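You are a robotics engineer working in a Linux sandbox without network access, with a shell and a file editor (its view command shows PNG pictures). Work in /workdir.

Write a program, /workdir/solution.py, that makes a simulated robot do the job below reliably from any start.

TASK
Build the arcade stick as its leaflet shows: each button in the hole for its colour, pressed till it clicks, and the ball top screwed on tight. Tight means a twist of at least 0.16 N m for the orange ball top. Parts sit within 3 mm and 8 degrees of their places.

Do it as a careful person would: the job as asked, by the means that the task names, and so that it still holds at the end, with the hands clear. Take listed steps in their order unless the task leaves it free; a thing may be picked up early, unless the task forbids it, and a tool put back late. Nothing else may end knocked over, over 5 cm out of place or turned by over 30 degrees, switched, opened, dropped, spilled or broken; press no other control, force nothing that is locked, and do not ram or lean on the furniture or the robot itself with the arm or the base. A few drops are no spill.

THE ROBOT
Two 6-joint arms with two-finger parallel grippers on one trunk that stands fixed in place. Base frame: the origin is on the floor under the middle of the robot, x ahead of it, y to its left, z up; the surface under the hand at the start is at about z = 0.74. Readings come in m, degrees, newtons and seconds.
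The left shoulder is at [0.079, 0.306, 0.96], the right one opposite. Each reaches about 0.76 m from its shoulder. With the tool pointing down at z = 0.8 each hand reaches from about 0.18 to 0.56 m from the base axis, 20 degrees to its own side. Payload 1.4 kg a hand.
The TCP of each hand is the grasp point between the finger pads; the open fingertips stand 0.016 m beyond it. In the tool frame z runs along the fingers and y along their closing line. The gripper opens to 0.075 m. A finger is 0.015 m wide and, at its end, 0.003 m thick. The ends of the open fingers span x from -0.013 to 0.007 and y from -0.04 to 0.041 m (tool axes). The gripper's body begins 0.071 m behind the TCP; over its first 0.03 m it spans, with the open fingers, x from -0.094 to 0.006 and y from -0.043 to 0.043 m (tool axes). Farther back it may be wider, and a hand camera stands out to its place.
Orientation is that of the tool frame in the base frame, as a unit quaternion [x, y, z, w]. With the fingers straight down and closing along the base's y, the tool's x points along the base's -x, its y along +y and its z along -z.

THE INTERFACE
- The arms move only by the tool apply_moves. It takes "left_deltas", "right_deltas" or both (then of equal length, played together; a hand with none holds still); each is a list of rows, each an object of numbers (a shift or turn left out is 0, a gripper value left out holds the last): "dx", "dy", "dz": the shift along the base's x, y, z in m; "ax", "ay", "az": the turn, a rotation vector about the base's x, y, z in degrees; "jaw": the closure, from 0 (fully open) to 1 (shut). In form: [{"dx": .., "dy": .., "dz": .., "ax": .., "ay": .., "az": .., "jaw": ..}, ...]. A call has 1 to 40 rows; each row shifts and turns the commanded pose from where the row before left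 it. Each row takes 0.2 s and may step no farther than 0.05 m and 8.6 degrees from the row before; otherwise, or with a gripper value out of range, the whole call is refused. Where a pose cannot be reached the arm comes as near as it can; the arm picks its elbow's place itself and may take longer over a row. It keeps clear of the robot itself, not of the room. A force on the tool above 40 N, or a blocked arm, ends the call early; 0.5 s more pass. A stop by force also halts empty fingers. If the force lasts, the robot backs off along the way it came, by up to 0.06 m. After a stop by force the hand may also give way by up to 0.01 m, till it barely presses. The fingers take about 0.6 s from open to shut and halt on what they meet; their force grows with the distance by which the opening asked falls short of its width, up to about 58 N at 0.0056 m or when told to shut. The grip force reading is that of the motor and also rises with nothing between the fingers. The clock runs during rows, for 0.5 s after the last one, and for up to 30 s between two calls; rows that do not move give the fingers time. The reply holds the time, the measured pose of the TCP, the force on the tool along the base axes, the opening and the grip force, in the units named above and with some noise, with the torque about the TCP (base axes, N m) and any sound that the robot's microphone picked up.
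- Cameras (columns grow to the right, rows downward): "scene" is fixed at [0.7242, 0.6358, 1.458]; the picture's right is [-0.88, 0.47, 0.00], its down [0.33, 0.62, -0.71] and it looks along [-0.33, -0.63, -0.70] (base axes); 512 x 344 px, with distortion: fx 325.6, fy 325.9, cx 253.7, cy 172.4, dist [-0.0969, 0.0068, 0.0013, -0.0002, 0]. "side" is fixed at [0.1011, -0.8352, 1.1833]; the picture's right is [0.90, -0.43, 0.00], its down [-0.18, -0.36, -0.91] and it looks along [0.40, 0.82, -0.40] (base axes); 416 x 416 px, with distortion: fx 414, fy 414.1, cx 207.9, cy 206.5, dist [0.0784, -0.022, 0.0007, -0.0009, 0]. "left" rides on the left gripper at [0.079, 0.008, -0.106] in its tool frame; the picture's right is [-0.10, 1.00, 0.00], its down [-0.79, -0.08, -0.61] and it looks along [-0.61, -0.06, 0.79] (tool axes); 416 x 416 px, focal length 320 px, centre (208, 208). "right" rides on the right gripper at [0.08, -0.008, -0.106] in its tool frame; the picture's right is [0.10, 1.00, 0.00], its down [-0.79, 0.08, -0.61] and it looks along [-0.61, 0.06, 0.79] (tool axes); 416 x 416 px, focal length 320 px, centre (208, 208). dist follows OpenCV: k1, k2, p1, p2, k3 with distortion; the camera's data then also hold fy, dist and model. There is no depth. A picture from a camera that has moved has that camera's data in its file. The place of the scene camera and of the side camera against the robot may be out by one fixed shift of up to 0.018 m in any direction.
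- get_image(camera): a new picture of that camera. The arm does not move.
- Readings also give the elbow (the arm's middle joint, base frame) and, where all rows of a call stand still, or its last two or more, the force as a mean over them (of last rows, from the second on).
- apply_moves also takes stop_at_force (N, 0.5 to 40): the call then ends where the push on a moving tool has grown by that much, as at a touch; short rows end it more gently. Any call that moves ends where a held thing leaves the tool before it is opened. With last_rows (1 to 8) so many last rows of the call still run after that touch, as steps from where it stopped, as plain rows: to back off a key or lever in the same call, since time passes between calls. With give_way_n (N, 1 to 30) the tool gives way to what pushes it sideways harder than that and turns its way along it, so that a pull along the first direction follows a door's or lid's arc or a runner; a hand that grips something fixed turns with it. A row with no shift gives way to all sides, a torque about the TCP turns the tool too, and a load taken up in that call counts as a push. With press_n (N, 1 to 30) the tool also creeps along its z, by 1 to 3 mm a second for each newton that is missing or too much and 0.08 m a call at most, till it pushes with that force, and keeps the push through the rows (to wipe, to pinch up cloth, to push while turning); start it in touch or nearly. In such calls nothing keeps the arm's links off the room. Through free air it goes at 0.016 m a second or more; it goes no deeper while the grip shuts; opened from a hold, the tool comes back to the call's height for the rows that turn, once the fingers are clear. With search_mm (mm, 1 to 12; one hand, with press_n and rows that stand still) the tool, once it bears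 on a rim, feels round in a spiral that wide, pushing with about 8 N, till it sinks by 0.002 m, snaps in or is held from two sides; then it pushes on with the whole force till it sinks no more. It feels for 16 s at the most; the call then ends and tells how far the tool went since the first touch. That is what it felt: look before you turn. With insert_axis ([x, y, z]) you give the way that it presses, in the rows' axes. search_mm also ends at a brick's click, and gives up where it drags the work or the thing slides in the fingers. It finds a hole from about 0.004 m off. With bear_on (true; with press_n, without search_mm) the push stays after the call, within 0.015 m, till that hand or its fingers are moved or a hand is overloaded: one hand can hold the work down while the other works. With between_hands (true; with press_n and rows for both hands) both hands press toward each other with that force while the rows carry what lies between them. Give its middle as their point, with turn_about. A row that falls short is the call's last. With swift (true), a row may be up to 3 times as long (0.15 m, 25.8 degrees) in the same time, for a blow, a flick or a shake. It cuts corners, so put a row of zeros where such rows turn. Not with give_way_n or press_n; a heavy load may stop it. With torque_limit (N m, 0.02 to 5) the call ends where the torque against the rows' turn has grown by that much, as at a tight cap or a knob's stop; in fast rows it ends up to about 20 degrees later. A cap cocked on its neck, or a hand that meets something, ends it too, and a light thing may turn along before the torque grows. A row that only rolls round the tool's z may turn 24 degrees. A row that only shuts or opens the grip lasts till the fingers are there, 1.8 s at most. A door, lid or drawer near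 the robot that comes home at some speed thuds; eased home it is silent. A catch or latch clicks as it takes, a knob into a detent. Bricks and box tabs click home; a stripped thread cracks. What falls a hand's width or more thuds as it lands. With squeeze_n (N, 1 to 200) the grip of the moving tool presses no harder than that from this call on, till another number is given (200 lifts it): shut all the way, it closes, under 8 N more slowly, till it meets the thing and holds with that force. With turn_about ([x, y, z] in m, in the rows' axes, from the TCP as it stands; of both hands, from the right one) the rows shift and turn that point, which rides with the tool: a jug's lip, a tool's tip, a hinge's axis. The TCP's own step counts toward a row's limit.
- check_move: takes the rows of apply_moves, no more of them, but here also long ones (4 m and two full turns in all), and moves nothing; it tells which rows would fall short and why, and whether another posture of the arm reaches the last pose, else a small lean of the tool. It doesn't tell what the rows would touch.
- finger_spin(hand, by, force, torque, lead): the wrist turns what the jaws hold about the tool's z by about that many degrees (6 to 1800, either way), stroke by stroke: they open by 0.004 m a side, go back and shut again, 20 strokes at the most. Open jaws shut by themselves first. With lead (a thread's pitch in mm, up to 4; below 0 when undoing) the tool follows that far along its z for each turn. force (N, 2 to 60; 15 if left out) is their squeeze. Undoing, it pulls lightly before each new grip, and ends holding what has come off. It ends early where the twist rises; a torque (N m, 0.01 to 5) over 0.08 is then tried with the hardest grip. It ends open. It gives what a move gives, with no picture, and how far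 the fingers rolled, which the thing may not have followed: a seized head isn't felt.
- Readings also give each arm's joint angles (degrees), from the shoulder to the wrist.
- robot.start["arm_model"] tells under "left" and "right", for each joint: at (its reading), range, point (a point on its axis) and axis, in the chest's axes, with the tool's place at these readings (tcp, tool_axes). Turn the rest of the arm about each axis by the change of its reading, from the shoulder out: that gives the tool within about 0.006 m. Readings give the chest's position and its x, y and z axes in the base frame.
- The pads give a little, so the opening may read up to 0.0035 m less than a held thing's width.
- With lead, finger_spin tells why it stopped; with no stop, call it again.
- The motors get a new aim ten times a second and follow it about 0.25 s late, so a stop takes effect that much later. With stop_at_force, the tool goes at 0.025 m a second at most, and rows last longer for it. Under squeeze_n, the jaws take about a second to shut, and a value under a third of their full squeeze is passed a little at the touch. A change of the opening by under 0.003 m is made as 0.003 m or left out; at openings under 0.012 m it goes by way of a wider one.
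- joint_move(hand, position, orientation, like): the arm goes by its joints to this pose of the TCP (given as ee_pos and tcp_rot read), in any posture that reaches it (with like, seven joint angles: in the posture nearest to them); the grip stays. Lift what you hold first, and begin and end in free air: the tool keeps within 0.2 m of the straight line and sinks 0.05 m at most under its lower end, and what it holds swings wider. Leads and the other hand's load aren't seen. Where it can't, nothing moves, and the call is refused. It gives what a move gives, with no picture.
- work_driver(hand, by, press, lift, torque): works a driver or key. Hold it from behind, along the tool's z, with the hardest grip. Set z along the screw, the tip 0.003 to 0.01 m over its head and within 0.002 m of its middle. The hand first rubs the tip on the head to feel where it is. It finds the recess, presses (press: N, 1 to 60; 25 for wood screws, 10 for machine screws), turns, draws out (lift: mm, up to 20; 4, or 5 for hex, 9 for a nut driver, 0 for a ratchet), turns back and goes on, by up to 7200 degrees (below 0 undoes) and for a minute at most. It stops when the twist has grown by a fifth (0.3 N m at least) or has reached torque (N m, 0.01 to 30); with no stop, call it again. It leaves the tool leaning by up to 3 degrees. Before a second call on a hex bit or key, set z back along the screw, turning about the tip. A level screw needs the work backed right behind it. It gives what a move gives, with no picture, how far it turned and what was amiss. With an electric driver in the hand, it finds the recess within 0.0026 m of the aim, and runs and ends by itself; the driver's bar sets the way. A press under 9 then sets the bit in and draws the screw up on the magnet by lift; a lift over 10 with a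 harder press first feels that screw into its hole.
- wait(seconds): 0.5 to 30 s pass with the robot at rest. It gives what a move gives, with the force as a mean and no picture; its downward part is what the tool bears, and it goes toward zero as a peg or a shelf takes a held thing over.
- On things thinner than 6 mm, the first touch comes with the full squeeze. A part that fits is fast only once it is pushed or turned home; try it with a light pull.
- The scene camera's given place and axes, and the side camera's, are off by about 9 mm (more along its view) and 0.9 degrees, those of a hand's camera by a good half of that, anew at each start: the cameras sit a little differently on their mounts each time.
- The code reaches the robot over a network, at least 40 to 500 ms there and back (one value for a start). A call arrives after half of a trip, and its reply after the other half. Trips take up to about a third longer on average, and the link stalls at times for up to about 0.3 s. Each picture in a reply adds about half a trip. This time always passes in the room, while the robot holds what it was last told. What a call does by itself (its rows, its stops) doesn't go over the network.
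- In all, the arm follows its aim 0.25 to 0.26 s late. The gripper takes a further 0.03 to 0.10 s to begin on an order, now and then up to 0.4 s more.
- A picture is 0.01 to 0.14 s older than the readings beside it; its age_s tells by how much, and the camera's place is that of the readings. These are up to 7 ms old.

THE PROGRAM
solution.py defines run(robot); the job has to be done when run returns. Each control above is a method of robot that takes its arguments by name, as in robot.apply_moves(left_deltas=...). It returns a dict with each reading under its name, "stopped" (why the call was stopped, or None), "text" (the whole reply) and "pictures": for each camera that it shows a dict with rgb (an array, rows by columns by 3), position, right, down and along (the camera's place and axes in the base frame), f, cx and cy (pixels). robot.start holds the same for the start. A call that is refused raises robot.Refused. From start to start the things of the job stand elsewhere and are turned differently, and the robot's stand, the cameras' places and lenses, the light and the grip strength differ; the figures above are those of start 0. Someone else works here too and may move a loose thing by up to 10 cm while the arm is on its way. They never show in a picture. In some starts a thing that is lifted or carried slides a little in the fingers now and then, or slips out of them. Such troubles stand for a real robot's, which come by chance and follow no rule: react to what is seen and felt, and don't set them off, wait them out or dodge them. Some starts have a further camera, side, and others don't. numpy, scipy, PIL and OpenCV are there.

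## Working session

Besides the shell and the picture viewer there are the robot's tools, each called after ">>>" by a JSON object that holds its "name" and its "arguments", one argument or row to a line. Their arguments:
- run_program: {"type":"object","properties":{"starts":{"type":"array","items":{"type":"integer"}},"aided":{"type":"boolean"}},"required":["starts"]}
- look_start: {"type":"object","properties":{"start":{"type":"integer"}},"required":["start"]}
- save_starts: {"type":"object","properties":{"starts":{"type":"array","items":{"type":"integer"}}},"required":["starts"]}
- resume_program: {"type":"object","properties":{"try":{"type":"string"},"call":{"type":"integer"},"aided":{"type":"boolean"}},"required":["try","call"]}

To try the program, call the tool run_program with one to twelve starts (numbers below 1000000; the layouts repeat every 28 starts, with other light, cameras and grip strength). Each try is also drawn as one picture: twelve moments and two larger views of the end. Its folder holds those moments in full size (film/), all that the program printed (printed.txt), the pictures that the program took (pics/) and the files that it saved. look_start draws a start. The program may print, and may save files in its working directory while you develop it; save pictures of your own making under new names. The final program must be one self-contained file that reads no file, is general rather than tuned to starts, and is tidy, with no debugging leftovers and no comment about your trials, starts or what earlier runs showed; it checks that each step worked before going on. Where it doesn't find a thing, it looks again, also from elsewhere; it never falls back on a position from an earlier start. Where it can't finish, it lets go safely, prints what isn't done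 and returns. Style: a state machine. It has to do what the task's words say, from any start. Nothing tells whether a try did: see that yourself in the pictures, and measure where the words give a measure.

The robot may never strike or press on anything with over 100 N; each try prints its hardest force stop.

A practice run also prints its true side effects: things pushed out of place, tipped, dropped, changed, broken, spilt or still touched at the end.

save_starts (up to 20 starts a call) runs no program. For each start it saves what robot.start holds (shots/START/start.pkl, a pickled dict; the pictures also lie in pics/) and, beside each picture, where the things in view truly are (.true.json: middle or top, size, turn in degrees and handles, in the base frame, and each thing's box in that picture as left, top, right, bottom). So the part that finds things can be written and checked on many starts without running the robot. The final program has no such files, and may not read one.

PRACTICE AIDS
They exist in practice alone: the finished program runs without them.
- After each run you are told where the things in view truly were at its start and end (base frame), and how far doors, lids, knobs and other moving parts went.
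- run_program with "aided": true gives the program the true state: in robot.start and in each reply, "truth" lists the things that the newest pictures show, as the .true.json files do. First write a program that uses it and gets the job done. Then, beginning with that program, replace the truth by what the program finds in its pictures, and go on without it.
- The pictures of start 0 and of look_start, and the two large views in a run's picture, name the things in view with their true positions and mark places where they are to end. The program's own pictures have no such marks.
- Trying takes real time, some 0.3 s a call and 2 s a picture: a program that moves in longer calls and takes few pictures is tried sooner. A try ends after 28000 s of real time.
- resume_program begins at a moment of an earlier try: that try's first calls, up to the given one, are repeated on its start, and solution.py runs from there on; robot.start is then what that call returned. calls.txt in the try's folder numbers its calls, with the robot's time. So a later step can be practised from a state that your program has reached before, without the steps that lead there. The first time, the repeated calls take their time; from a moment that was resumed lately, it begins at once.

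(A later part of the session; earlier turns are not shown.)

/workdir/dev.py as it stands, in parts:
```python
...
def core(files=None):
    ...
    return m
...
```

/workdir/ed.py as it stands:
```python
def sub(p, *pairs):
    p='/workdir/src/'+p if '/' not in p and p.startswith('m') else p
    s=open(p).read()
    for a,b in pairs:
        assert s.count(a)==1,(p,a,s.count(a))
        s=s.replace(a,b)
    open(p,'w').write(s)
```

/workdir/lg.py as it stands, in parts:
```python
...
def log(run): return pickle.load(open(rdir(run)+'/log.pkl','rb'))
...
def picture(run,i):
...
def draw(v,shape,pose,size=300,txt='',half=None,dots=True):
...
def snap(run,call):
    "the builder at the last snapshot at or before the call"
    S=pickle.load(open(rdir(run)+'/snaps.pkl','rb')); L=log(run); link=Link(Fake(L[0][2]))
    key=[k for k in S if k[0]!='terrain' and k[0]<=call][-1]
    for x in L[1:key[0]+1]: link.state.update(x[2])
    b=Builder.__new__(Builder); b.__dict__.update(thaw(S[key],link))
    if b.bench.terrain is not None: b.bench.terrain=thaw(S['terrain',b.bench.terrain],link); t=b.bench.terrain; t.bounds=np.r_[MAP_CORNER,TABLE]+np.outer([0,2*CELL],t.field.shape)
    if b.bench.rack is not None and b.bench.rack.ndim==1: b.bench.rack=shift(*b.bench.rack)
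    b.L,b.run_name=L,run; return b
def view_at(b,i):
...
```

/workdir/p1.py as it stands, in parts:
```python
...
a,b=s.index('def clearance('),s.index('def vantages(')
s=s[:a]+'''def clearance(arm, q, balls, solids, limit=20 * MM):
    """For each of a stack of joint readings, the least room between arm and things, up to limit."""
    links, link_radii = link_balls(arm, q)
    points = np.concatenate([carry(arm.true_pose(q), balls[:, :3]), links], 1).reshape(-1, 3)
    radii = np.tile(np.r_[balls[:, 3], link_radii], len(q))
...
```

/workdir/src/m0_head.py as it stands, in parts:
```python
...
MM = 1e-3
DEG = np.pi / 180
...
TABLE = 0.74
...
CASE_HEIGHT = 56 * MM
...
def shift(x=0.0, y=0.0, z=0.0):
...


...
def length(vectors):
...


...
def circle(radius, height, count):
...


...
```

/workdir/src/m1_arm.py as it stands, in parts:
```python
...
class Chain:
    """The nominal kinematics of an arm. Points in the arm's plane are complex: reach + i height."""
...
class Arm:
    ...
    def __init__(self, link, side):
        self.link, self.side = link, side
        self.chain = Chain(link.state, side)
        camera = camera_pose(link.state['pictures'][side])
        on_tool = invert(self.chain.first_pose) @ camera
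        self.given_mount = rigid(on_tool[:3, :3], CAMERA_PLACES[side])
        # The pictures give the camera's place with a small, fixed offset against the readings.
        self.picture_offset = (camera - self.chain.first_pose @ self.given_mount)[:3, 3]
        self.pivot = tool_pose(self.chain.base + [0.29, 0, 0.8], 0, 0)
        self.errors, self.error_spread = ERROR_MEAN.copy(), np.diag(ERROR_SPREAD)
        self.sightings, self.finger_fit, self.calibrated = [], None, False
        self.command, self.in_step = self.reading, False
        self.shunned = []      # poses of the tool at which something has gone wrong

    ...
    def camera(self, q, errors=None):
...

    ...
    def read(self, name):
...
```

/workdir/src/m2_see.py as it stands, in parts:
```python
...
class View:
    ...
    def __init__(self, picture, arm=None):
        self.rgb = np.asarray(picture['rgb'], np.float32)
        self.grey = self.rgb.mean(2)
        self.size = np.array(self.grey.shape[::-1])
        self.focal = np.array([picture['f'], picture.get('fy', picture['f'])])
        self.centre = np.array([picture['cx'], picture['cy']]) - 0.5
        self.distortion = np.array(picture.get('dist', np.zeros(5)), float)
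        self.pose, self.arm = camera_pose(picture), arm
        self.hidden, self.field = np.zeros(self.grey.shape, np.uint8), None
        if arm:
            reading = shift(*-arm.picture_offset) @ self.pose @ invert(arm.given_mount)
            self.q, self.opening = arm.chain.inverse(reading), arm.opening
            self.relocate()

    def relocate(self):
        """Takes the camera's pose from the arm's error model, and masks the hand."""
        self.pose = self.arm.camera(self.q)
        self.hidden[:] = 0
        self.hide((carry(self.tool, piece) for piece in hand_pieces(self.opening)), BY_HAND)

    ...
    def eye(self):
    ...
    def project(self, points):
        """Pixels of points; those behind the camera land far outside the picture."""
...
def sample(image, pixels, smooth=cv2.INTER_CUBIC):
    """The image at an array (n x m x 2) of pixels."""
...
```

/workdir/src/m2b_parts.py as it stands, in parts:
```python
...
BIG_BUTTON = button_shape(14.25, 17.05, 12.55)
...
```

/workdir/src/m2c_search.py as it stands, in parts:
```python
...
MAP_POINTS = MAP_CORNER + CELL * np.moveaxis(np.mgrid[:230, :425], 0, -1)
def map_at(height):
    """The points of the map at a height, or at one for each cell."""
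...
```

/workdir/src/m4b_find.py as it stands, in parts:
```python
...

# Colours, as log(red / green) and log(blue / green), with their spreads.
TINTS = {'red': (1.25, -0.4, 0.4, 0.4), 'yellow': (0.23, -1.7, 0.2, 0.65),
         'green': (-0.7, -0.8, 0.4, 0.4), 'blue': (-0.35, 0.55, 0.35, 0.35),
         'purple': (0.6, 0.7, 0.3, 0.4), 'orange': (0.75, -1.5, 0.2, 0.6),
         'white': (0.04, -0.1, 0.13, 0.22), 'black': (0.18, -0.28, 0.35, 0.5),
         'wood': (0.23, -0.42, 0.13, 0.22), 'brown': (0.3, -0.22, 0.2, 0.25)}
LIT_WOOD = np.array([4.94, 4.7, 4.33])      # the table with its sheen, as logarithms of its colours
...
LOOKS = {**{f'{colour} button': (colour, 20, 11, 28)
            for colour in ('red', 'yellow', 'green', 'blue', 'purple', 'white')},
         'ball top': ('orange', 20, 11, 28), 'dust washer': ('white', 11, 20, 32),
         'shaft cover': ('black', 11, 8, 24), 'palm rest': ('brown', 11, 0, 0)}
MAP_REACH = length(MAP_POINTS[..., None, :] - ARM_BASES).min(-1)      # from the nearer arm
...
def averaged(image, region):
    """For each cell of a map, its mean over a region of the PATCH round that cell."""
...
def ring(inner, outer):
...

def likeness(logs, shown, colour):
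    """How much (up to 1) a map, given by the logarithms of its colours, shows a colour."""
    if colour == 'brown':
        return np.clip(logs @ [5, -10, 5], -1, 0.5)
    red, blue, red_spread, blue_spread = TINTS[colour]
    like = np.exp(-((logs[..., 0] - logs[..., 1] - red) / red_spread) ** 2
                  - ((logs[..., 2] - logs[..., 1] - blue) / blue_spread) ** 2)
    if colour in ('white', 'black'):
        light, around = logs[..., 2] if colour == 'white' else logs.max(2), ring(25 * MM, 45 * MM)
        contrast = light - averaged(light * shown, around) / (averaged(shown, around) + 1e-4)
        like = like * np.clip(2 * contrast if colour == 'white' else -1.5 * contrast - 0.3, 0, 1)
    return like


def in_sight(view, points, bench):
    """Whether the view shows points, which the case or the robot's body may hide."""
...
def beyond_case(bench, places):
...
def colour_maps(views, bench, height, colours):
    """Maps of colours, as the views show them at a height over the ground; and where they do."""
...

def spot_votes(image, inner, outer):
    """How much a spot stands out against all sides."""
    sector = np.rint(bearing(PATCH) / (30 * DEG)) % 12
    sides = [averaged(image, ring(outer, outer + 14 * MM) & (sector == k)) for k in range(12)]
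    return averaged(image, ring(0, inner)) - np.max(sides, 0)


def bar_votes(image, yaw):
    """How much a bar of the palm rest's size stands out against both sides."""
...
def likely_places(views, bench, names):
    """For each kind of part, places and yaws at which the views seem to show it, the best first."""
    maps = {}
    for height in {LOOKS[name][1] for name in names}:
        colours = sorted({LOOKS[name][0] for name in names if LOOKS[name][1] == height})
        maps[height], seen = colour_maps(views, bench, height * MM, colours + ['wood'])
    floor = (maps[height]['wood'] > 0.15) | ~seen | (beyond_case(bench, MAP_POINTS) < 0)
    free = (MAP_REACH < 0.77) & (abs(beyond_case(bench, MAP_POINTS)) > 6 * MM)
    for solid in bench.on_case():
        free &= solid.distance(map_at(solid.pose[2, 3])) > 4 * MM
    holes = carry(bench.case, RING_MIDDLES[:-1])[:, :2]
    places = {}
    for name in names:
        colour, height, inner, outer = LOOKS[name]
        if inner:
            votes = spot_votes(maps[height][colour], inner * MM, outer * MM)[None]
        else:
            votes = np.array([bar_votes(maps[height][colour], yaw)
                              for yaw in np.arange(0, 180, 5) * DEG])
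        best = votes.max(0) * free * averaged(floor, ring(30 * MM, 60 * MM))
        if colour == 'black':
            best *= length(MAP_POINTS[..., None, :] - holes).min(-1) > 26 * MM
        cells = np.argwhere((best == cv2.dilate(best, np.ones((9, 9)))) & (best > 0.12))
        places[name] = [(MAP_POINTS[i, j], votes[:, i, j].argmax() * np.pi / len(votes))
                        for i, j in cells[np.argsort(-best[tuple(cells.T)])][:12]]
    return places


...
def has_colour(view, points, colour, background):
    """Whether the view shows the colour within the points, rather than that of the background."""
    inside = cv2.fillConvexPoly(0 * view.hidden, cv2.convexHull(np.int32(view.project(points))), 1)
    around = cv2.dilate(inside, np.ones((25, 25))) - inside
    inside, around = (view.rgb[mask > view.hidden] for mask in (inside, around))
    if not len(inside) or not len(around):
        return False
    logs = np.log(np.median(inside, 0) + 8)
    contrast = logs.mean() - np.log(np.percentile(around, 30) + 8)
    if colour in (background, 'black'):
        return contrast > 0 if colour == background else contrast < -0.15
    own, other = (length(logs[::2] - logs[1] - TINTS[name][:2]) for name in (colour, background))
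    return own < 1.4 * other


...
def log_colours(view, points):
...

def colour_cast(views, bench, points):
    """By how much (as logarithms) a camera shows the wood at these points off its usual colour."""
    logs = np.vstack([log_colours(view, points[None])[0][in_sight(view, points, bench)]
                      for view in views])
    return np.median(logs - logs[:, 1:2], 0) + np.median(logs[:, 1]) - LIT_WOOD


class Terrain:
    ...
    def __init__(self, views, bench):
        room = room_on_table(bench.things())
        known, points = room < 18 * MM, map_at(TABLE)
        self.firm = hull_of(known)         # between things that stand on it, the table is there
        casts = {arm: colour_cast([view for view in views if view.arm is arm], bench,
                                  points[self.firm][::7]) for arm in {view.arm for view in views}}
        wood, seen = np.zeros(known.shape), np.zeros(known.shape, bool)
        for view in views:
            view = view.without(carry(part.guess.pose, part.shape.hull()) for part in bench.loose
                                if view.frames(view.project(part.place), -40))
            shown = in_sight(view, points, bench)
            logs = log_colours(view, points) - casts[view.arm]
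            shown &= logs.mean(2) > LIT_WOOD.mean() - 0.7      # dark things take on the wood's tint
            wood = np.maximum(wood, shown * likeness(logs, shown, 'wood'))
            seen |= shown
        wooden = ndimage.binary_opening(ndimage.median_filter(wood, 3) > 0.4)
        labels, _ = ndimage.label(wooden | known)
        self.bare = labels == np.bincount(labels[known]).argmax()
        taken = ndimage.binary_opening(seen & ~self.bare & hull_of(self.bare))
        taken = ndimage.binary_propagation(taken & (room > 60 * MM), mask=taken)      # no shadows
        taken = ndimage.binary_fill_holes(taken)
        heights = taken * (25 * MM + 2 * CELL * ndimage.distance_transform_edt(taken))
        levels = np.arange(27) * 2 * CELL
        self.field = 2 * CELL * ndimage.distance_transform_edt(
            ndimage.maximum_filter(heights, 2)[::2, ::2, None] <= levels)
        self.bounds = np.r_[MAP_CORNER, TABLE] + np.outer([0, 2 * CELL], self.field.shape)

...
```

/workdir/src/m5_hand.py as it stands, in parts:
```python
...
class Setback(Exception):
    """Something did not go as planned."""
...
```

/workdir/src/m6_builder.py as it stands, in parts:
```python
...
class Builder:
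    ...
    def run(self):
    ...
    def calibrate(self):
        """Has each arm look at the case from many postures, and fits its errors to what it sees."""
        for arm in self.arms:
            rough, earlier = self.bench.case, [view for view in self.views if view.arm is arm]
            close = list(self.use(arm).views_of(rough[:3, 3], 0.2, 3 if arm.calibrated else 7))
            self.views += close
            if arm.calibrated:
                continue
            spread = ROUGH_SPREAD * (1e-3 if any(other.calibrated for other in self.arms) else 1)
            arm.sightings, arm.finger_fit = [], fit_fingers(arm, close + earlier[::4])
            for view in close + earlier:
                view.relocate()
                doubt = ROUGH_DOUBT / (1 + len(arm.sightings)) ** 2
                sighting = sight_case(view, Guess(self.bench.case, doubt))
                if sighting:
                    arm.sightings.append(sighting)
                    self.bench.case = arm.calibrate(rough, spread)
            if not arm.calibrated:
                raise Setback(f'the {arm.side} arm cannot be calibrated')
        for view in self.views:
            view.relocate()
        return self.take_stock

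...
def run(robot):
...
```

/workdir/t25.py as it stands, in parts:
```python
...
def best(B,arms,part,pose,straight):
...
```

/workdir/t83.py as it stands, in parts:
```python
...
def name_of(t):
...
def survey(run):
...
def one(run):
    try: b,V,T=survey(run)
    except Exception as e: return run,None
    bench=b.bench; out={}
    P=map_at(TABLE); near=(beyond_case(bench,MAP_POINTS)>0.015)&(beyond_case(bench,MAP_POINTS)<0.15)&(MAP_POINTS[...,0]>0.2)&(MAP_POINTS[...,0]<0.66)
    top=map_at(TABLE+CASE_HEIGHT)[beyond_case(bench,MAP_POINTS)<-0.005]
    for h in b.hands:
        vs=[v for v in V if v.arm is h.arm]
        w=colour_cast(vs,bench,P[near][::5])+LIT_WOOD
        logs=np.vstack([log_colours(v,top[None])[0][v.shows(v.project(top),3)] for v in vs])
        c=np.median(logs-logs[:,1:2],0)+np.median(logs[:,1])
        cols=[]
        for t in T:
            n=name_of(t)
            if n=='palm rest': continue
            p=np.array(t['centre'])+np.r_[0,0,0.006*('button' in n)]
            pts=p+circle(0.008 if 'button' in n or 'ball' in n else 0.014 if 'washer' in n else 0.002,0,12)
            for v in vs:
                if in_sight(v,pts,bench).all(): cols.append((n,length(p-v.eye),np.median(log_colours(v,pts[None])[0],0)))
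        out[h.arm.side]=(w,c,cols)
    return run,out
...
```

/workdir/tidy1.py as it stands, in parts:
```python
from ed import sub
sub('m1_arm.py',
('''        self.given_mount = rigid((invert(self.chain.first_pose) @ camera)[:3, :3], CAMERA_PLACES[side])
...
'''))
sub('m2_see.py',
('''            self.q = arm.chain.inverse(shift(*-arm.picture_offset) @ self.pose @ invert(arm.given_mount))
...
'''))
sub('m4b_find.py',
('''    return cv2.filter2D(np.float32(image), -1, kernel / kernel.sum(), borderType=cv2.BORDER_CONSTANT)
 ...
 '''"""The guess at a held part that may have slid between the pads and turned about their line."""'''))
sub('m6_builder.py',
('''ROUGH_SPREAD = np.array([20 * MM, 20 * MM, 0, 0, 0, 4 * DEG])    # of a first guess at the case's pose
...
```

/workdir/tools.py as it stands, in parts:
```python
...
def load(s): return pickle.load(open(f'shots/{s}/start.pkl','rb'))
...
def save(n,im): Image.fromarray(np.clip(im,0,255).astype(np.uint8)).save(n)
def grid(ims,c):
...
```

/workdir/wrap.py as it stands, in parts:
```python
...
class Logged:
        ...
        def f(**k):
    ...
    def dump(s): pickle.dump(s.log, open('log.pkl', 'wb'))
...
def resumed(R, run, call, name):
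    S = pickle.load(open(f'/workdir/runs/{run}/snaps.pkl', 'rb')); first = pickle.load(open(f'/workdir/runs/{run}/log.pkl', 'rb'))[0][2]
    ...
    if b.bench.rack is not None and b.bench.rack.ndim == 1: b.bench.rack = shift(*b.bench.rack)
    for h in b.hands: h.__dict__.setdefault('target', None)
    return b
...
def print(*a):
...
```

```bash
cd /workdir && cp -r src old/src_ctx12a && python3 - <<'EOF'
import re
s=open('lg.py').read()
s=s.replace("    b.L,b.run_name=L,run; return b","""    for h in b.hands:
        h.arm.chain=Chain(L[0][2],h.arm.side); h.arm.__dict__.setdefault('gains',np.ones(3)); h.arm.__dict__.setdefault('picture_offset',np.zeros(3)); h.__dict__.setdefault('target',None)
    b.L,b.run_name=L,run; return b""")
open('lg.py','w').write(s)
s=open('wrap.py').read()
s=s.replace("for h in b.hands: h.__dict__.setdefault('target', None)","for h in b.hands: h.__dict__.setdefault('target', None); h.arm.__dict__.setdefault('gains', np.ones(3))")
open('wrap.py','w').write(s)
from ed import sub
sub('m2_see.py',("""        self.rgb = np.asarray(picture['rgb'], np.float32)
        self.grey = self.rgb.mean(2)
""","""        self.rgb = self.raw = np.asarray(picture['rgb'], np.float32)
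        self.grey = self.rgb.mean(2)
"""),('''        """Takes the camera's pose from the arm's error model, and masks the hand."""
        self.pose = self.arm.camera(self.q)
''','''        """Takes the camera's pose and colour balance from its arm, and masks the hand."""
        self.pose, self.rgb = self.arm.camera(self.q), self.raw * np.float32(self.arm.gains)
'''))
sub('m1_arm.py',("""        self.sightings, self.finger_fit, self.calibrated = [], None, False
""","""        self.sightings, self.finger_fit, self.calibrated = [], None, False
        self.gains = np.ones(3)        # for the camera's red, green and blue
"""))
sub('m4b_find.py',('''def colour_cast(views, bench, points):
    """By how much (as logarithms) a camera shows the wood at these points off its usual colour."""
    logs = np.vstack([log_colours(view, points[None])[0][in_sight(view, points, bench)]
                      for view in views])
    return np.median(logs - logs[:, 1:2], 0) + np.median(logs[:, 1]) - LIT_WOOD
''','''def usual_colour(views, bench, points):
    """The logarithms of the colour that the views mostly show at the points."""
    logs = np.vstack([log_colours(view, points[None])[0][in_sight(view, points, bench)]
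                      for view in views])
    return np.median(logs - logs[:, 1:2], 0) + np.median(logs[:, 1])


def white_balance(views, bench):
    """The gains for a camera's colours with which its views show the case's top as grey."""
    top = map_at(TABLE + CASE_HEIGHT + MM)[beyond_case(bench, MAP_POINTS) < 0]
    colour = np.exp(usual_colour(views, bench, top)) - 8
    return colour.mean() / colour
'''),('''        casts = {arm: colour_cast([view for view in views if view.arm is arm], bench,
                                  points[self.firm][::7]) for arm in {view.arm for view in views}}
''','''        usual = {arm: usual_colour([view for view in views if view.arm is arm], bench,
                                   points[self.firm][::7]) for arm in {view.arm for view in views}}
'''),("logs = log_colours(view, points) - casts[view.arm]","logs = log_colours(view, points) - usual[view.arm] + LIT_WOOD"))
sub('m6_builder.py',("""                raise Setback(f'the {arm.side} arm cannot be calibrated')
""","""                raise Setback(f'the {arm.side} arm cannot be calibrated')
            arm.gains = white_balance(close, self.bench)
"""))
EOF
cat > t84.py <<'EOF'
# votes for the true parts, with and without the white balance
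from t83 import *
def votes(V,bench,names):
    maps={}
    for height in {LOOKS[name][1] for name in names}:
        colours=sorted({LOOKS[name][0] for name in names if LOOKS[name][1]==height})
        maps[height],seen=colour_maps(V,bench,height*MM,colours+['wood'])
    floor=(maps[height]['wood']>0.15)|~seen|(beyond_case(bench,MAP_POINTS)<0)
    fl=averaged(floor,ring(30*MM,60*MM)); out={}
    free=(MAP_REACH<0.77)&(abs(beyond_case(bench,MAP_POINTS))>6*MM)
    for name in names:
        colour,height,inner,outer=LOOKS[name]
        v=spot_votes(maps[height][colour],inner*MM,outer*MM) if inner else np.max([bar_votes(maps[height][colour],yaw) for yaw in np.arange(0,180,5)*DEG],0)
        out[name]=v*free
    return out,fl
def one(run):
    try: b,V,T=survey(run)
    except Exception as e: print(run,e); return run,None
    bench=b.bench; res=[]
    for bal in (0,1):
        if bal:
            for h in b.hands: h.arm.gains=white_balance([v for v in V if v.arm is h.arm][-7:],bench)
            for v in V: v.relocate()
        vo,fl=votes(V,bench,list(LOOKS)); r=[]
        for n in LOOKS:
            far=np.ones(fl.shape,bool); best=vo[n]*fl
            for t in T:
                if name_of(t)==n:
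                    d=length(MAP_POINTS-t['centre'][:2]); k=np.where(d<0.015,best,-9).argmax()
                    r.append((n,True,best.flat[k],fl.flat[k],t['centre'][:2])); far&=d>(0.12 if n=='palm rest' else 0.035)
            k=(best*far).argmax(); r.append((n,False,best.flat[k],fl.flat[k],MAP_POINTS.reshape(-1,2)[k].round(3)))
        res.append(r)
    return run,(res,[h.arm.gains for h in b.hands])
if __name__=='__main__':
    runs=[os.path.basename(r) for k in ('034','035','038','044','045') for r in sorted(glob.glob('/workdir/runs/%s_*'%k))]
    with mp.Pool(2) as p: R=p.map(one,runs,1)
    pickle.dump(R,open('t84.pkl','wb')); R=[r for r in R if r[1]]
    for n in LOOKS:
        for bal in (0,1):
            t=sorted((x[2],run[4:],x[3]) for run,(res,g) in R for x in res[bal] if x[0]==n and x[1]); f=np.array([x[2] for run,(res,g) in R for x in res[bal] if x[0]==n and not x[1]])
            print('%-14s'%n,bal,'median %.2f'%t[len(t)//2][0],'low',' '.join('%.2f(%s f%.1f)'%x for x in t[:4]),'| false med %.2f max %.2f'%(np.median(f),f.max()))
    print(np.abs(np.log([g for _,(r,G) in R for g in G])).max(1).round(2))
EOF
time OMP_NUM_THREADS=1 python3 t84.py
```

```text
red button     0 median 0.39 low 0.15(start9 f0.7) 0.17(start151 f1.0) 0.19(start144 f1.0) 0.24(start55 f1.0) | false med 0.06 max 0.15
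red button     1 median 0.40 low 0.18(start151 f1.0) 0.19(start144 f1.0) 0.23(start88 f1.0) 0.25(start20 f1.0) | false med 0.06 max 0.15
yellow button  0 median 0.51 low -0.06(start18 f0.8) 0.05(start158 f0.9) 0.16(start102 f0.9) 0.20(start156 f0.9) | false med 0.03 max 0.21
yellow button  1 median 0.52 low -0.06(start18 f0.9) 0.07(start158 f0.9) 0.18(start102 f0.9) 0.34(start21 f1.0) | false med 0.03 max 0.21
green button   0 median 0.50 low 0.11(start9 f1.0) 0.11(start156 f0.4) 0.12(start37 f1.0) 0.21(start149 f1.0) | false med 0.04 max 0.15
green button   1 median 0.50 low 0.19(start37 f1.0) 0.21(start149 f1.0) 0.21(start9 f1.0) 0.29(start93 f1.0) | false med 0.05 max 0.13
blue button    0 median 0.58 low 0.25(start54 f0.9) 0.35(start26 f1.0) 0.37(start9 f0.8) 0.38(start147 f0.7) | false med 0.05 max 0.14
blue button    1 median 0.59 low 0.26(start54 f0.9) 0.34(start26 f1.0) 0.39(start147 f0.6) 0.44(start9 f0.9) | false med 0.05 max 0.15
purple button  0 median 0.63 low 0.43(start147 f0.7) 0.46(start156 f0.9) 0.48(start91 f0.7) 0.51(start102 f1.0) | false med 0.03 max 0.16
purple button  1 median 0.65 low 0.44(start147 f0.7) 0.46(start91 f0.7) 0.51(start143 f1.0) 0.53(start52 f0.9) | false med 0.03 max 0.16
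white button   0 median 0.70 low 0.40(start52 f1.0) 0.43(start12 f0.9) 0.45(start152 f0.9) 0.48(start154 f0.9) | false med 0.63 max 0.69
white button   1 median 0.77 low 0.49(start152 f0.9) 0.51(start154 f0.9) 0.54(start12 f0.9) 0.54(start42 f0.9) | false med 0.66 max 0.72
ball top       0 median 0.61 low 0.36(start33 f1.0) 0.41(start43 f1.0) 0.41(start9 f0.9) 0.42(start145 f1.0) | false med 0.05 max 0.24
ball top       1 median 0.62 low 0.40(start145 f1.0) 0.42(start33 f1.0) 0.46(start43 f1.0) 0.46(start61 f1.0) | false med 0.04 max 0.24
dust washer    0 median 0.69 low 0.36(start22 f0.7) 0.42(start162 f0.7) 0.43(start156 f1.0) 0.49(start78 f0.7) | false med 0.31 max 0.44
dust washer    1 median 0.72 low 0.40(start22 f0.7) 0.43(start162 f0.7) 0.47(start78 f0.7) 0.59(start52 f1.0) | false med 0.32 max 0.47
shaft cover    0 median 0.51 low 0.23(start41 f1.0) 0.26(start51 f0.7) 0.27(start23 f0.7) 0.30(start163 f0.7) | false med 0.62 max 0.82
shaft cover    1 median 0.52 low 0.26(start41 f1.0) 0.27(start23 f0.7) 0.27(start51 f0.7) 0.31(start163 f0.7) | false med 0.62 max 0.79
palm rest      0 median 0.71 low 0.54(start147 f0.8) 0.54(start88 f0.8) 0.56(start156 f0.8) 0.59(start32 f0.9) | false med 0.31 max 0.41
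palm rest      1 median 0.72 low 0.55(start147 f0.8) 0.60(start32 f0.9) 0.61(start146 f1.0) 0.62(start52 f0.9) | false med 0.31 max 0.39
[0.04 0.06 0.02 0.01 0.08 0.04 0.04 0.02 0.02 0.01 0.04 0.04 0.01 0.01 0.02 0.04 0.02 0.03 0.04 0.03 0.05 0.04 0.03 0.1  0.05 0.01 0.03 0.03 0.03 0.02 0.01 0.   0.03
 0.09 0.02 0.04 0.02 0.18 0.01 0.01 0.02 0.03 0.06 0.04 0.03 0.07 0.03 0.01 0.03 0.06 0.05 0.06 0.01 0.01 0.04 0.02 0.04 0.   0.08 0.03 0.02 0.01 0.05 0.03 0.05 0.03
 0.04 0.07 0.01 0.01 0.07 0.05 0.03 0.05 0.03 0.05 0.05 0.04 0.01 0.02 0.03 0.02 0.02 0.04 0.05 0.05 0.04 0.06 0.03 0.   0.01 0.   0.01 0.01 0.01 0.02 0.01 0.02 0.05
 0.03 0.07 0.03 0.01 0.02 0.02 0.03 0.16 0.01 0.02 0.11 0.04 0.01 0.02 0.01 0.01 0.01 0.02 0.01 0.   0.03]
real	3m13.902s
user	6m14.461s
sys	0m4.225s
```

```bash
cd /workdir && cat > t85.py <<'EOF'
from t83 import *
def one(run):
    b,V,T=survey(run); bench=b.bench; cols=[]
    for h in b.hands: h.arm.gains=white_balance([v for v in V if v.arm is h.arm][-7:],bench)
    for v in V: v.relocate()
    P=map_at(TABLE); near=(beyond_case(bench,MAP_POINTS)>0.015)&(beyond_case(bench,MAP_POINTS)<0.25)&(MAP_POINTS[...,0]>0.2)&(MAP_POINTS[...,0]<0.66)
    for t in T:
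        n=name_of(t)
        if 'button' not in n and 'ball' not in n: continue
        pts=np.r_[t['centre'][:2],TABLE+0.02]+np.vstack([circle(0.009,0,10),circle(0.004,0,4)])
        for v in V:
            if in_sight(v,pts,bench).all(): cols.append((LOOKS[n][0],length(pts[0]-v.eye),sample(cv2.GaussianBlur(v.rgb,(0,0),1),v.project(pts[None]),cv2.INTER_LINEAR)[0]))
    for t in T: near&=length(MAP_POINTS-t['centre'][:2])>(0.14 if name_of(t)=='palm rest' else 0.09 if 'washer' in name_of(t) else 0.05)
    for v in V:
        pts=P[near][::97]; pts=pts[in_sight(v,pts,bench)]
        if len(pts): cols.append(('wood',0.3,sample(cv2.GaussianBlur(v.rgb,(0,0),1),v.project(pts[None]),cv2.INTER_LINEAR)[0]))
    return cols
if __name__=='__main__':
    runs=[os.path.basename(r) for k in ('034','035','038','044','045') for r in sorted(glob.glob('/workdir/runs/%s_*'%k))]
    with mp.Pool(2) as p: R=p.map(one,runs,1)
    pickle.dump(R,open('t85.pkl','wb'))
EOF
time OMP_NUM_THREADS=1 python3 t85.py; cat > t86.py <<'EOF'
from lg import *
R=pickle.load(open('t85.pkl','rb')); im=np.full((500,1460,3),30,np.uint8)
for c in ('wood','white','red','orange','yellow','green','blue','purple'):
    X=np.vstack([x[2] for r in R for x in r if x[0]==c]).astype(np.float32)
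    H=cv2.cvtColor(X[None],cv2.COLOR_RGB2HSV)[0]; h=(H[:,0]+40)%360-40
    print(c,len(X),'hue',np.percentile(h,[2,10,25,50,75,90,98]).round(0),'sat',np.percentile(H[:,1],[2,10,25,50,75,90,98]).round(2),'val',np.percentile(H[:,2],[2,50,98]).round(0))
    col=dict(wood=(150,120,90),white=(255,255,255),red=(255,0,0),orange=(255,140,0),yellow=(255,255,0),green=(0,255,0),blue=(60,120,255),purple=(200,0,255))[c]
    for a,s in list(zip(h,H[:,1]))[::max(1,len(h)//6000)]: im[int(490-480*s),int((a+40)*4)]=col
save('v/a.png',cv2.dilate(im,np.ones((2,2))))
EOF
python3 t86.py
```

```text
wood 28150 hue [29. 31. 31. 32. 33. 34. 42.] sat [0.13 0.39 0.43 0.46 0.48 0.51 0.63] val [ 35. 137. 221.]
white 5432 hue [ 20.  31.  35.  40.  44.  53. 180.] sat [0.02 0.04 0.07 0.1  0.13 0.2  0.32] val [ 92. 184. 257.]
red 10710 hue [2. 3. 3. 4. 4. 5. 6.] sat [0.43 0.57 0.7  0.8  0.85 0.88 0.93] val [ 81. 161. 241.]
orange 5166 hue [20. 22. 23. 24. 25. 26. 27.] sat [0.53 0.7  0.82 0.9  0.94 0.96 0.98] val [ 67. 182. 248.]
yellow 9296 hue [41. 44. 45. 46. 47. 48. 54.] sat [0.46 0.65 0.77 0.84 0.89 0.93 0.97] val [ 61. 173. 252.]
green 10416 hue [109. 119. 124. 126. 128. 130. 131.] sat [0.26 0.4  0.52 0.61 0.67 0.72 0.79] val [ 36. 111. 189.]
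blue 11312 hue [218. 219. 220. 221. 222. 224. 226.] sat [0.31 0.46 0.59 0.7  0.76 0.8  0.85] val [ 46. 136. 224.]
purple 5642 hue [ 14. 276. 278. 279. 282. 290. 308.] sat [0.31 0.41 0.52 0.59 0.63 0.68 0.77] val [ 22. 105. 180.]
real	0m21.140s
user	0m38.802s
sys	0m2.201s
```

View /workdir/v/a.png

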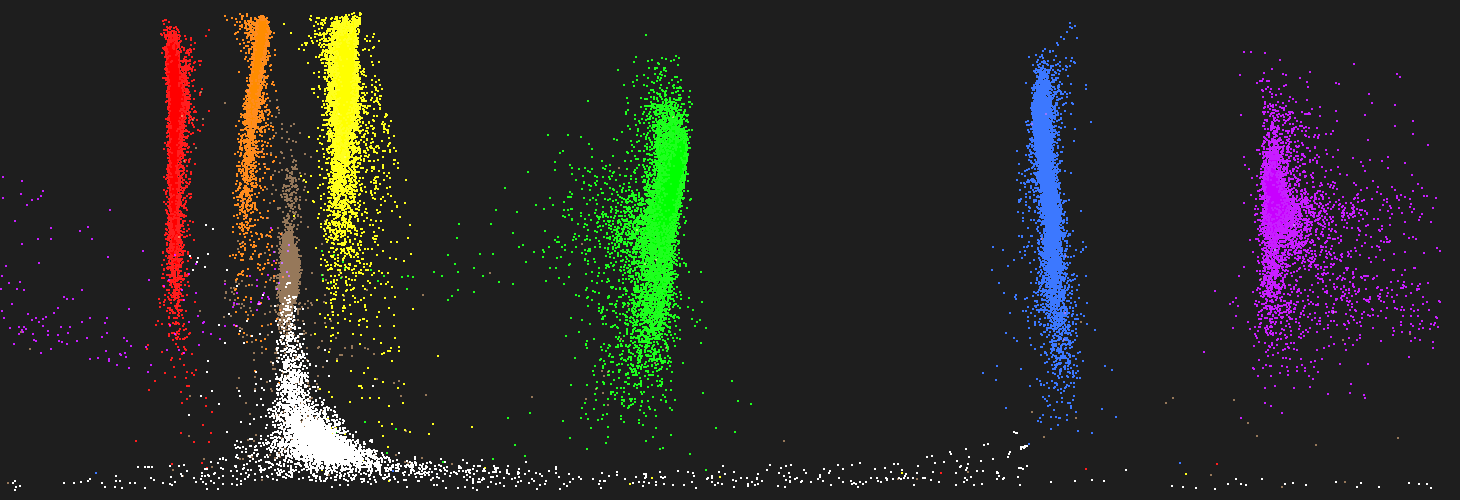

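```bash
cd /workdir && python3 - <<'EOF'
from ed import sub
sub('m4b_find.py',('''# Colours, as log(red / green) and log(blue / green), with their spreads.
TINTS = {'red': (1.25, -0.4, 0.4, 0.4), 'yellow': (0.23, -1.7, 0.2, 0.65),
         'green': (-0.7, -0.8, 0.4, 0.4), 'blue': (-0.35, 0.55, 0.35, 0.35),
         'purple': (0.6, 0.7, 0.3, 0.4), 'orange': (0.75, -1.5, 0.2, 0.6),
         'white': (0.04, -0.1, 0.13, 0.22), 'black': (0.18, -0.28, 0.35, 0.5),
''','''# Vivid colours: their hue and its spread (degrees), and the saturation from which on they count.
HUES = {'red': (4, 10, 0.3), 'orange': (24, 5, 0.5), 'yellow': (47, 9, 0.42),
        'green': (124, 28, 0.17), 'blue': (221, 18, 0.2), 'purple': (282, 25, 0.2)}
# Dull colours, as log(red / green) and log(blue / green), with their spreads.
TINTS = {'white': (0.04, -0.1, 0.13, 0.22), 'black': (0.18, -0.28, 0.35, 0.5),
'''),('''def likeness(logs, shown, colour):
    """How much (up to 1) a map, given by the logarithms of its colours, shows a colour."""
''','''def vividness(logs, colour):
    """How much (up to 1) an image, given by the logarithms of its colours, shows a vivid one."""
    hsv = cv2.cvtColor(np.float32(np.exp(logs) - 8), cv2.COLOR_RGB2HSV)
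    hue, spread, palest = HUES[colour]
    return (np.exp(-(((hsv[..., 0] - hue + 180) % 360 - 180) / spread) ** 2)
            * np.clip((hsv[..., 1] - palest) / 0.2, 0, 1))


def likeness(logs, shown, colour):
    """How much (up to 1) a map, given by the logarithms of its colours, shows a colour."""
    if colour in HUES:
        return vividness(logs, colour)
'''),('''    contrast = logs.mean() - np.log(np.percentile(around, 30) + 8)
''','''    if colour in HUES:
        return vividness(logs[None, None], colour).item() > 0.15
    contrast = logs.mean() - np.log(np.percentile(around, 30) + 8)
'''))
EOF
sed -i 's/for bal in (0,1):\n        if bal/XX/' t84.py && python3 - <<'EOF'
s=open('/workdir/t84.py').read()
s=s.replace("for bal in (0,1):\n        if bal:","for bal in (1,):\n        if bal:").replace("        for bal in (0,1):\n            t=","        for bal in (0,):\n            t=").replace("    print(np.abs(np.log([g for _,(r,G) in R for g in G])).max(1).round(2))\n","")
s=s.replace("'| false med %.2f max %.2f'%(np.median(f),f.max()))","'| false med %.2f'%np.median(f),[(round(float(x[2]),2),run[4:],x[4]) for run,(res,g) in R for x in res[bal] if x[0]==n and not x[1] and x[2]>=np.sort(f)[-2]])")
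open('/workdir/t84.py','w').write(s)
EOF
time OMP_NUM_THREADS=1 python3 t84.py
```

```text
red button     0 median 0.78 low 0.49(start159 f0.9) 0.55(start12 f0.9) 0.56(start88 f1.0) 0.56(start162 f0.9) | false med 0.14 [(0.47, 'start54', array([0.13 , 0.075])), (0.47, 'start150', array([0.15, 0.06]))]
yellow button  0 median 0.74 low 0.09(start158 f0.9) 0.10(start18 f0.9) 0.37(start102 f0.9) 0.50(start21 f1.0) | false med 0.13 [(0.26, 'start43', array([ 0.14 , -0.025])), (0.24, 'start158', array([0.1  , 0.255]))]
green button   0 median 0.84 low 0.55(start41 f0.7) 0.56(start37 f1.0) 0.56(start69 f0.7) 0.57(start153 f0.7) | false med 0.08 [(0.17, 'start41', array([ 0.615, -0.175])), (0.26, 'start147', array([ 0.11, -0.1 ]))]
blue button    0 median 0.85 low 0.37(start54 f0.9) 0.54(start147 f0.7) 0.58(start91 f0.8) 0.59(start81 f0.7) | false med 0.08 [(0.19, 'start48', array([ 0.51, -0.16])), (0.19, 'start147', array([ 0.54 , -0.155]))]
purple button  0 median 0.87 low 0.49(start147 f0.7) 0.50(start91 f0.7) 0.76(start154 f1.0) 0.77(start52 f0.9) | false med 0.04 [(0.19, 'start48', array([ 0.555, -0.085])), (0.19, 'start160', array([ 0.555, -0.09 ]))]
white button   0 median 0.77 low 0.49(start152 f0.9) 0.51(start154 f0.9) 0.54(start12 f0.9) 0.54(start42 f0.9) | false med 0.66 [(0.72, 'start37', array([0.64, 0.17])), (0.72, 'start44', array([0.635, 0.27 ]))]
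ball top       0 median 0.67 low 0.55(start43 f1.0) 0.56(start153 f1.0) 0.56(start78 f0.8) 0.57(start88 f1.0) | false med 0.25 [(0.5, 'start12', array([0.13, 0.19])), (0.49, 'start152', array([0.145, 0.18 ]))]
dust washer    0 median 0.72 low 0.40(start22 f0.7) 0.43(start162 f0.7) 0.47(start78 f0.7) 0.59(start52 f1.0) | false med 0.32 [(0.45, 'start152', array([ 0.435, -0.52 ])), (0.47, 'start159', array([ 0.34 , -0.425]))]
shaft cover    0 median 0.52 low 0.26(start41 f1.0) 0.27(start23 f0.7) 0.27(start51 f0.7) 0.31(start163 f0.7) | false med 0.62 [(0.78, 'start18', array([ 0.655, -0.46 ])), (0.79, 'start152', array([ 0.65 , -0.515]))]
palm rest      0 median 0.72 low 0.55(start147 f0.8) 0.60(start32 f0.9) 0.61(start146 f1.0) 0.62(start52 f0.9) | false med 0.31 [(0.39, 'start105', array([0.605, 0.305])), (0.39, 'start155', array([0.57 , 0.005]))]
real	1m41.894s
user	3m17.888s
sys	0m3.381s
```

```bash
cd /workdir && cat > t87.py <<'EOF'
from t83 import *
ims=[]
for run,col in (('044_start158','yellow'),('034_start18','yellow'),('044_start150','red'),('045_start152','orange')):
    b,V,T=survey(run); bench=b.bench
    for h in b.hands: h.arm.gains=white_balance([v for v in V if v.arm is h.arm][-7:],bench)
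    for v in V: v.relocate()
    maps,seen=colour_maps(V,bench,20*MM,[col,'wood'])
    P=map_at(TABLE+0.02); S=0;W=1e-6
    for v in V:
        sh=in_sight(v,P,bench); w=(sh*(0.3/length(P-v.eye))**2)[...,None]; S=S+w*sample(v.rgb,v.project(P),cv2.INTER_LINEAR); W=W+w
    a,c=slice(50,130),slice(212-10,212+100)
    ims+= [up((S/W)[a,c].clip(0,255).astype(np.uint8)[::-1,::-1],4),up(np.dstack([255*maps[col][a,c].clip(0,1)]*2+[80*seen[a,c]]).astype(np.uint8)[::-1,::-1],4)]
    print(run,[t['centre'] for t in T if col in t['name']])
save('v/a.png',grid(ims,4))
EOF
python3 t87.py; grep -h SETBACK runs/044_start158/trace.txt runs/034_start18/trace.txt | cut -c1-150
```

```text
044_start158 [[0.195, 0.244, 0.756], [0.592, 0.208, 0.756]]
034_start18 [[0.195, 0.244, 0.756], [0.592, 0.208, 0.756]]
044_start150 [[0.57, -0.33, 0.756], [0.619, -0.162, 0.756]]
045_start152 [[0.64, 0.088, 0.756]]
235-236 bring 1s  SETBACK the left arm stopped in row 5 (left hand): the held thing left the tool; the commanded pose is now the measured one
```

View /workdir/v/a.png

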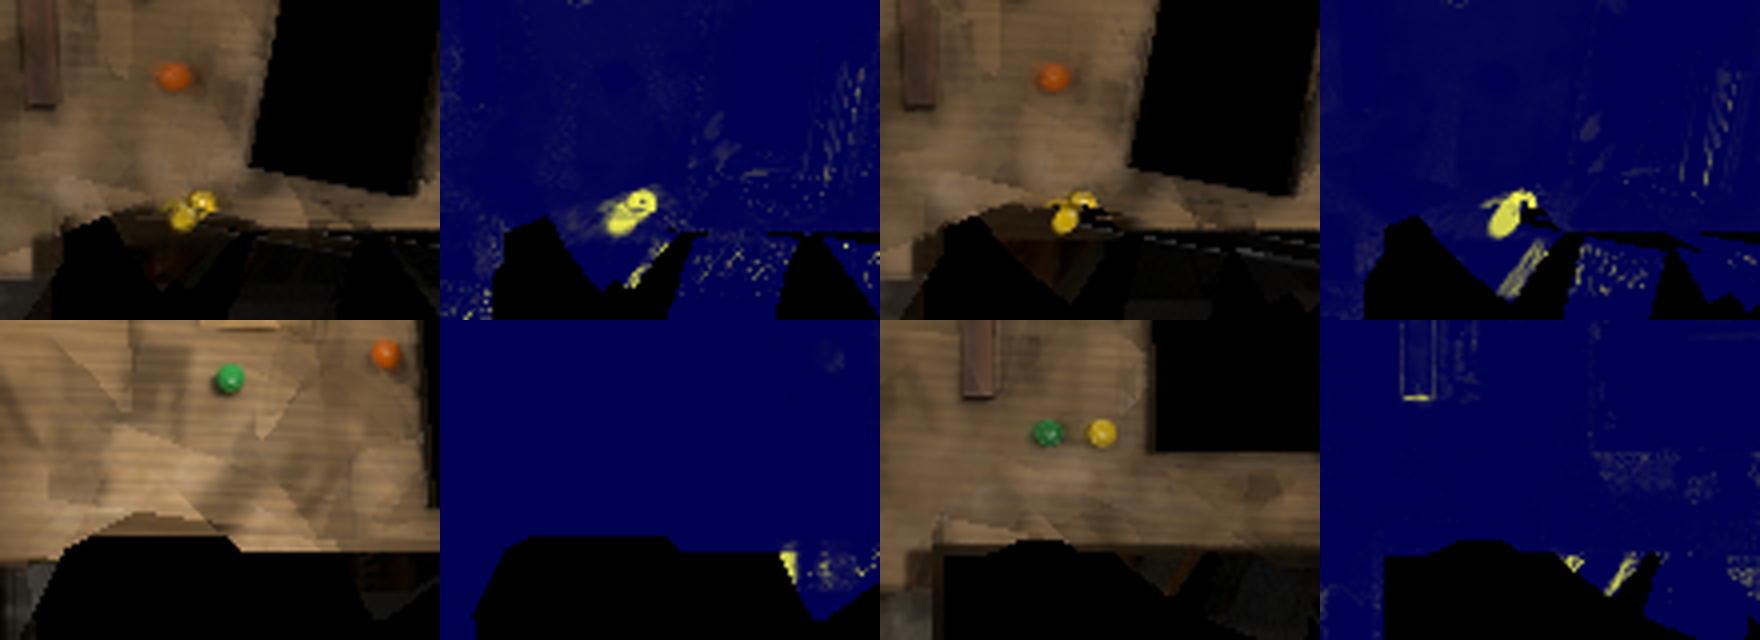

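```bash
cd /workdir && python3 - <<'EOF'
from ed import sub
sub('m4b_find.py',("np.float32(np.exp(logs) - 8), cv2.COLOR_RGB2HSV","np.float32(np.exp(logs)), cv2.COLOR_RGB2HSV"))
EOF
cat > t88.py <<'EOF'
from t83 import *
b,V,T=survey('044_start158'); bench=b.bench
p=shift(0.195,0.244,TABLE); ims=[]
for v in V:
    pts=np.array([[0.195,0.244,0.76],[0.17,0.27,0.76]])
    if in_sight(v,pts,bench).any():
        print(v.n,v.arm.side,v.eye.round(3),in_sight(v,pts,bench),(v.q/DEG).round(0))
        ims.append(draw(v,BIG_BUTTON,p,300,str(v.n),half=90))
save('v/a.png',grid(ims,4))
EOF
python3 t88.py
```

```text
11 left [0.266 0.299 1.078] [ True False] [ 5. 21. 91. 85. 90. -0.]
87 right [ 0.282 -0.144  0.899] [ True False] [-37.  11. 125.  10. 110.  15.]
93 right [ 0.463 -0.017  0.903] [False  True] [-41.  57.  48.  76. 128.  83.]
99 right [ 0.409 -0.086  0.914] [False  True] [-40.  30.  94.  43. 122.  71.]
```

View /workdir/v/a.png

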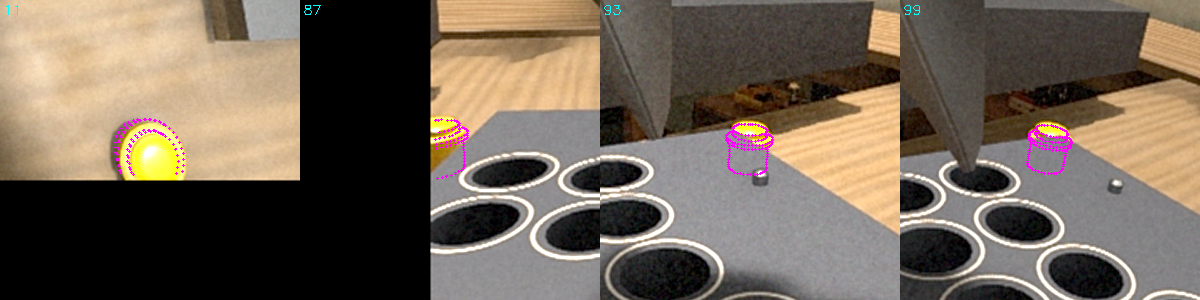

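```bash
cd /workdir && python3 - <<'EOF'
from ed import sub
sub('m4b_find.py',('''def spot_votes(image, inner, outer):
    """How much a spot stands out against all sides."""
''','''def spot_votes(image, inner, outer, vivid):
    """How much a spot stands out against all sides; a vivid one may have its like beside it."""
'''),("    return averaged(image, ring(0, inner)) - np.max(sides, 0)\n\n\ndef bar","    return averaged(image, ring(0, inner)) - (2 * np.mean(sides, 0) if vivid else np.max(sides, 0))\n\n\ndef bar"),
("spot_votes(maps[height][colour], inner * MM, outer * MM)[None]","spot_votes(maps[height][colour], inner * MM, outer * MM, colour in HUES)[None]"))
s=open('t84.py').read().replace("outer*MM) if inner","outer*MM,colour in HUES) if inner").replace("vo,fl=votes(V,bench,list(LOOKS)); r=[]\n        for n in LOOKS:","vo,fl=votes(V,bench,NN); r=[]\n        for n in NN:").replace("    for n in LOOKS:\n        for bal","    for n in NN:\n        for bal").replace("def one(run)","NN=[n for n in LOOKS if LOOKS[n][0] in HUES]\ndef one(run)").replace("[-2]])","[-4]])")
open('t84.py','w').write(s)
EOF
time OMP_NUM_THREADS=1 python3 t84.py
```

```text
red button     0 median 0.84 low 0.63(start12 f0.9) 0.67(start159 f0.9) 0.68(start152 f0.9) 0.71(start162 f0.9) | false med 0.14 [(0.3, 'start81', array([-0.07 ,  0.615])), (0.32, 'start147', array([-0.085,  0.61 ])), (0.32, 'start150', array([0.15, 0.06])), (0.3, 'start158', array([0.115, 0.31 ]))]
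yellow button  0 median 0.80 low 0.42(start18 f0.9) 0.47(start158 f0.9) 0.52(start102 f0.9) 0.55(start21 f1.0) | false med 0.08 [(0.43, 'start18', array([0.17, 0.27])), (0.43, 'start102', array([0.17, 0.27])), (0.21, 'start150', array([ 0.5  , -0.075])), (0.39, 'start158', array([0.17 , 0.275]))]
green button   0 median 0.87 low 0.59(start97 f0.8) 0.60(start41 f0.8) 0.62(start153 f0.8) 0.63(start69 f0.8) | false med 0.08 [(0.2, 'start41', array([ 0.61 , -0.175])), (0.15, 'start83', array([ 0.59, -0.32])), (0.21, 'start91', array([ 0.595, -0.285])), (0.18, 'start147', array([ 0.515, -0.175]))]
blue button    0 median 0.89 low 0.63(start54 f0.9) 0.66(start147 f0.8) 0.67(start53 f0.8) 0.67(start81 f0.8) | false med 0.09 [(0.32, 'start26', array([ 0.175, -0.23 ])), (0.29, 'start54', array([ 0.18 , -0.235])), (0.19, 'start91', array([ 0.545, -0.155])), (0.21, 'start147', array([ 0.54 , -0.155]))]
purple button  0 median 0.87 low 0.56(start91 f0.7) 0.56(start147 f0.7) 0.80(start52 f0.9) 0.81(start143 f1.0) | false med 0.03 [(0.18, 'start33', array([ 0.555, -0.03 ])), (0.19, 'start48', array([ 0.555, -0.085])), (0.19, 'start91', array([ 0.545, -0.105])), (0.21, 'start160', array([ 0.555, -0.09 ]))]
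ball top       0 median 0.76 low 0.61(start147 f0.9) 0.63(start78 f0.8) 0.64(start9 f0.9) 0.66(start149 f0.9) | false med 0.17 [(0.36, 'start18', array([0.12 , 0.295])), (0.39, 'start51', array([0.125, 0.115])), (0.48, 'start101', array([-0.095,  0.605])), (0.39, 'start162', array([ 0.585, -0.045]))]
real	0m48.133s
user	1m29.827s
sys	0m4.981s
```

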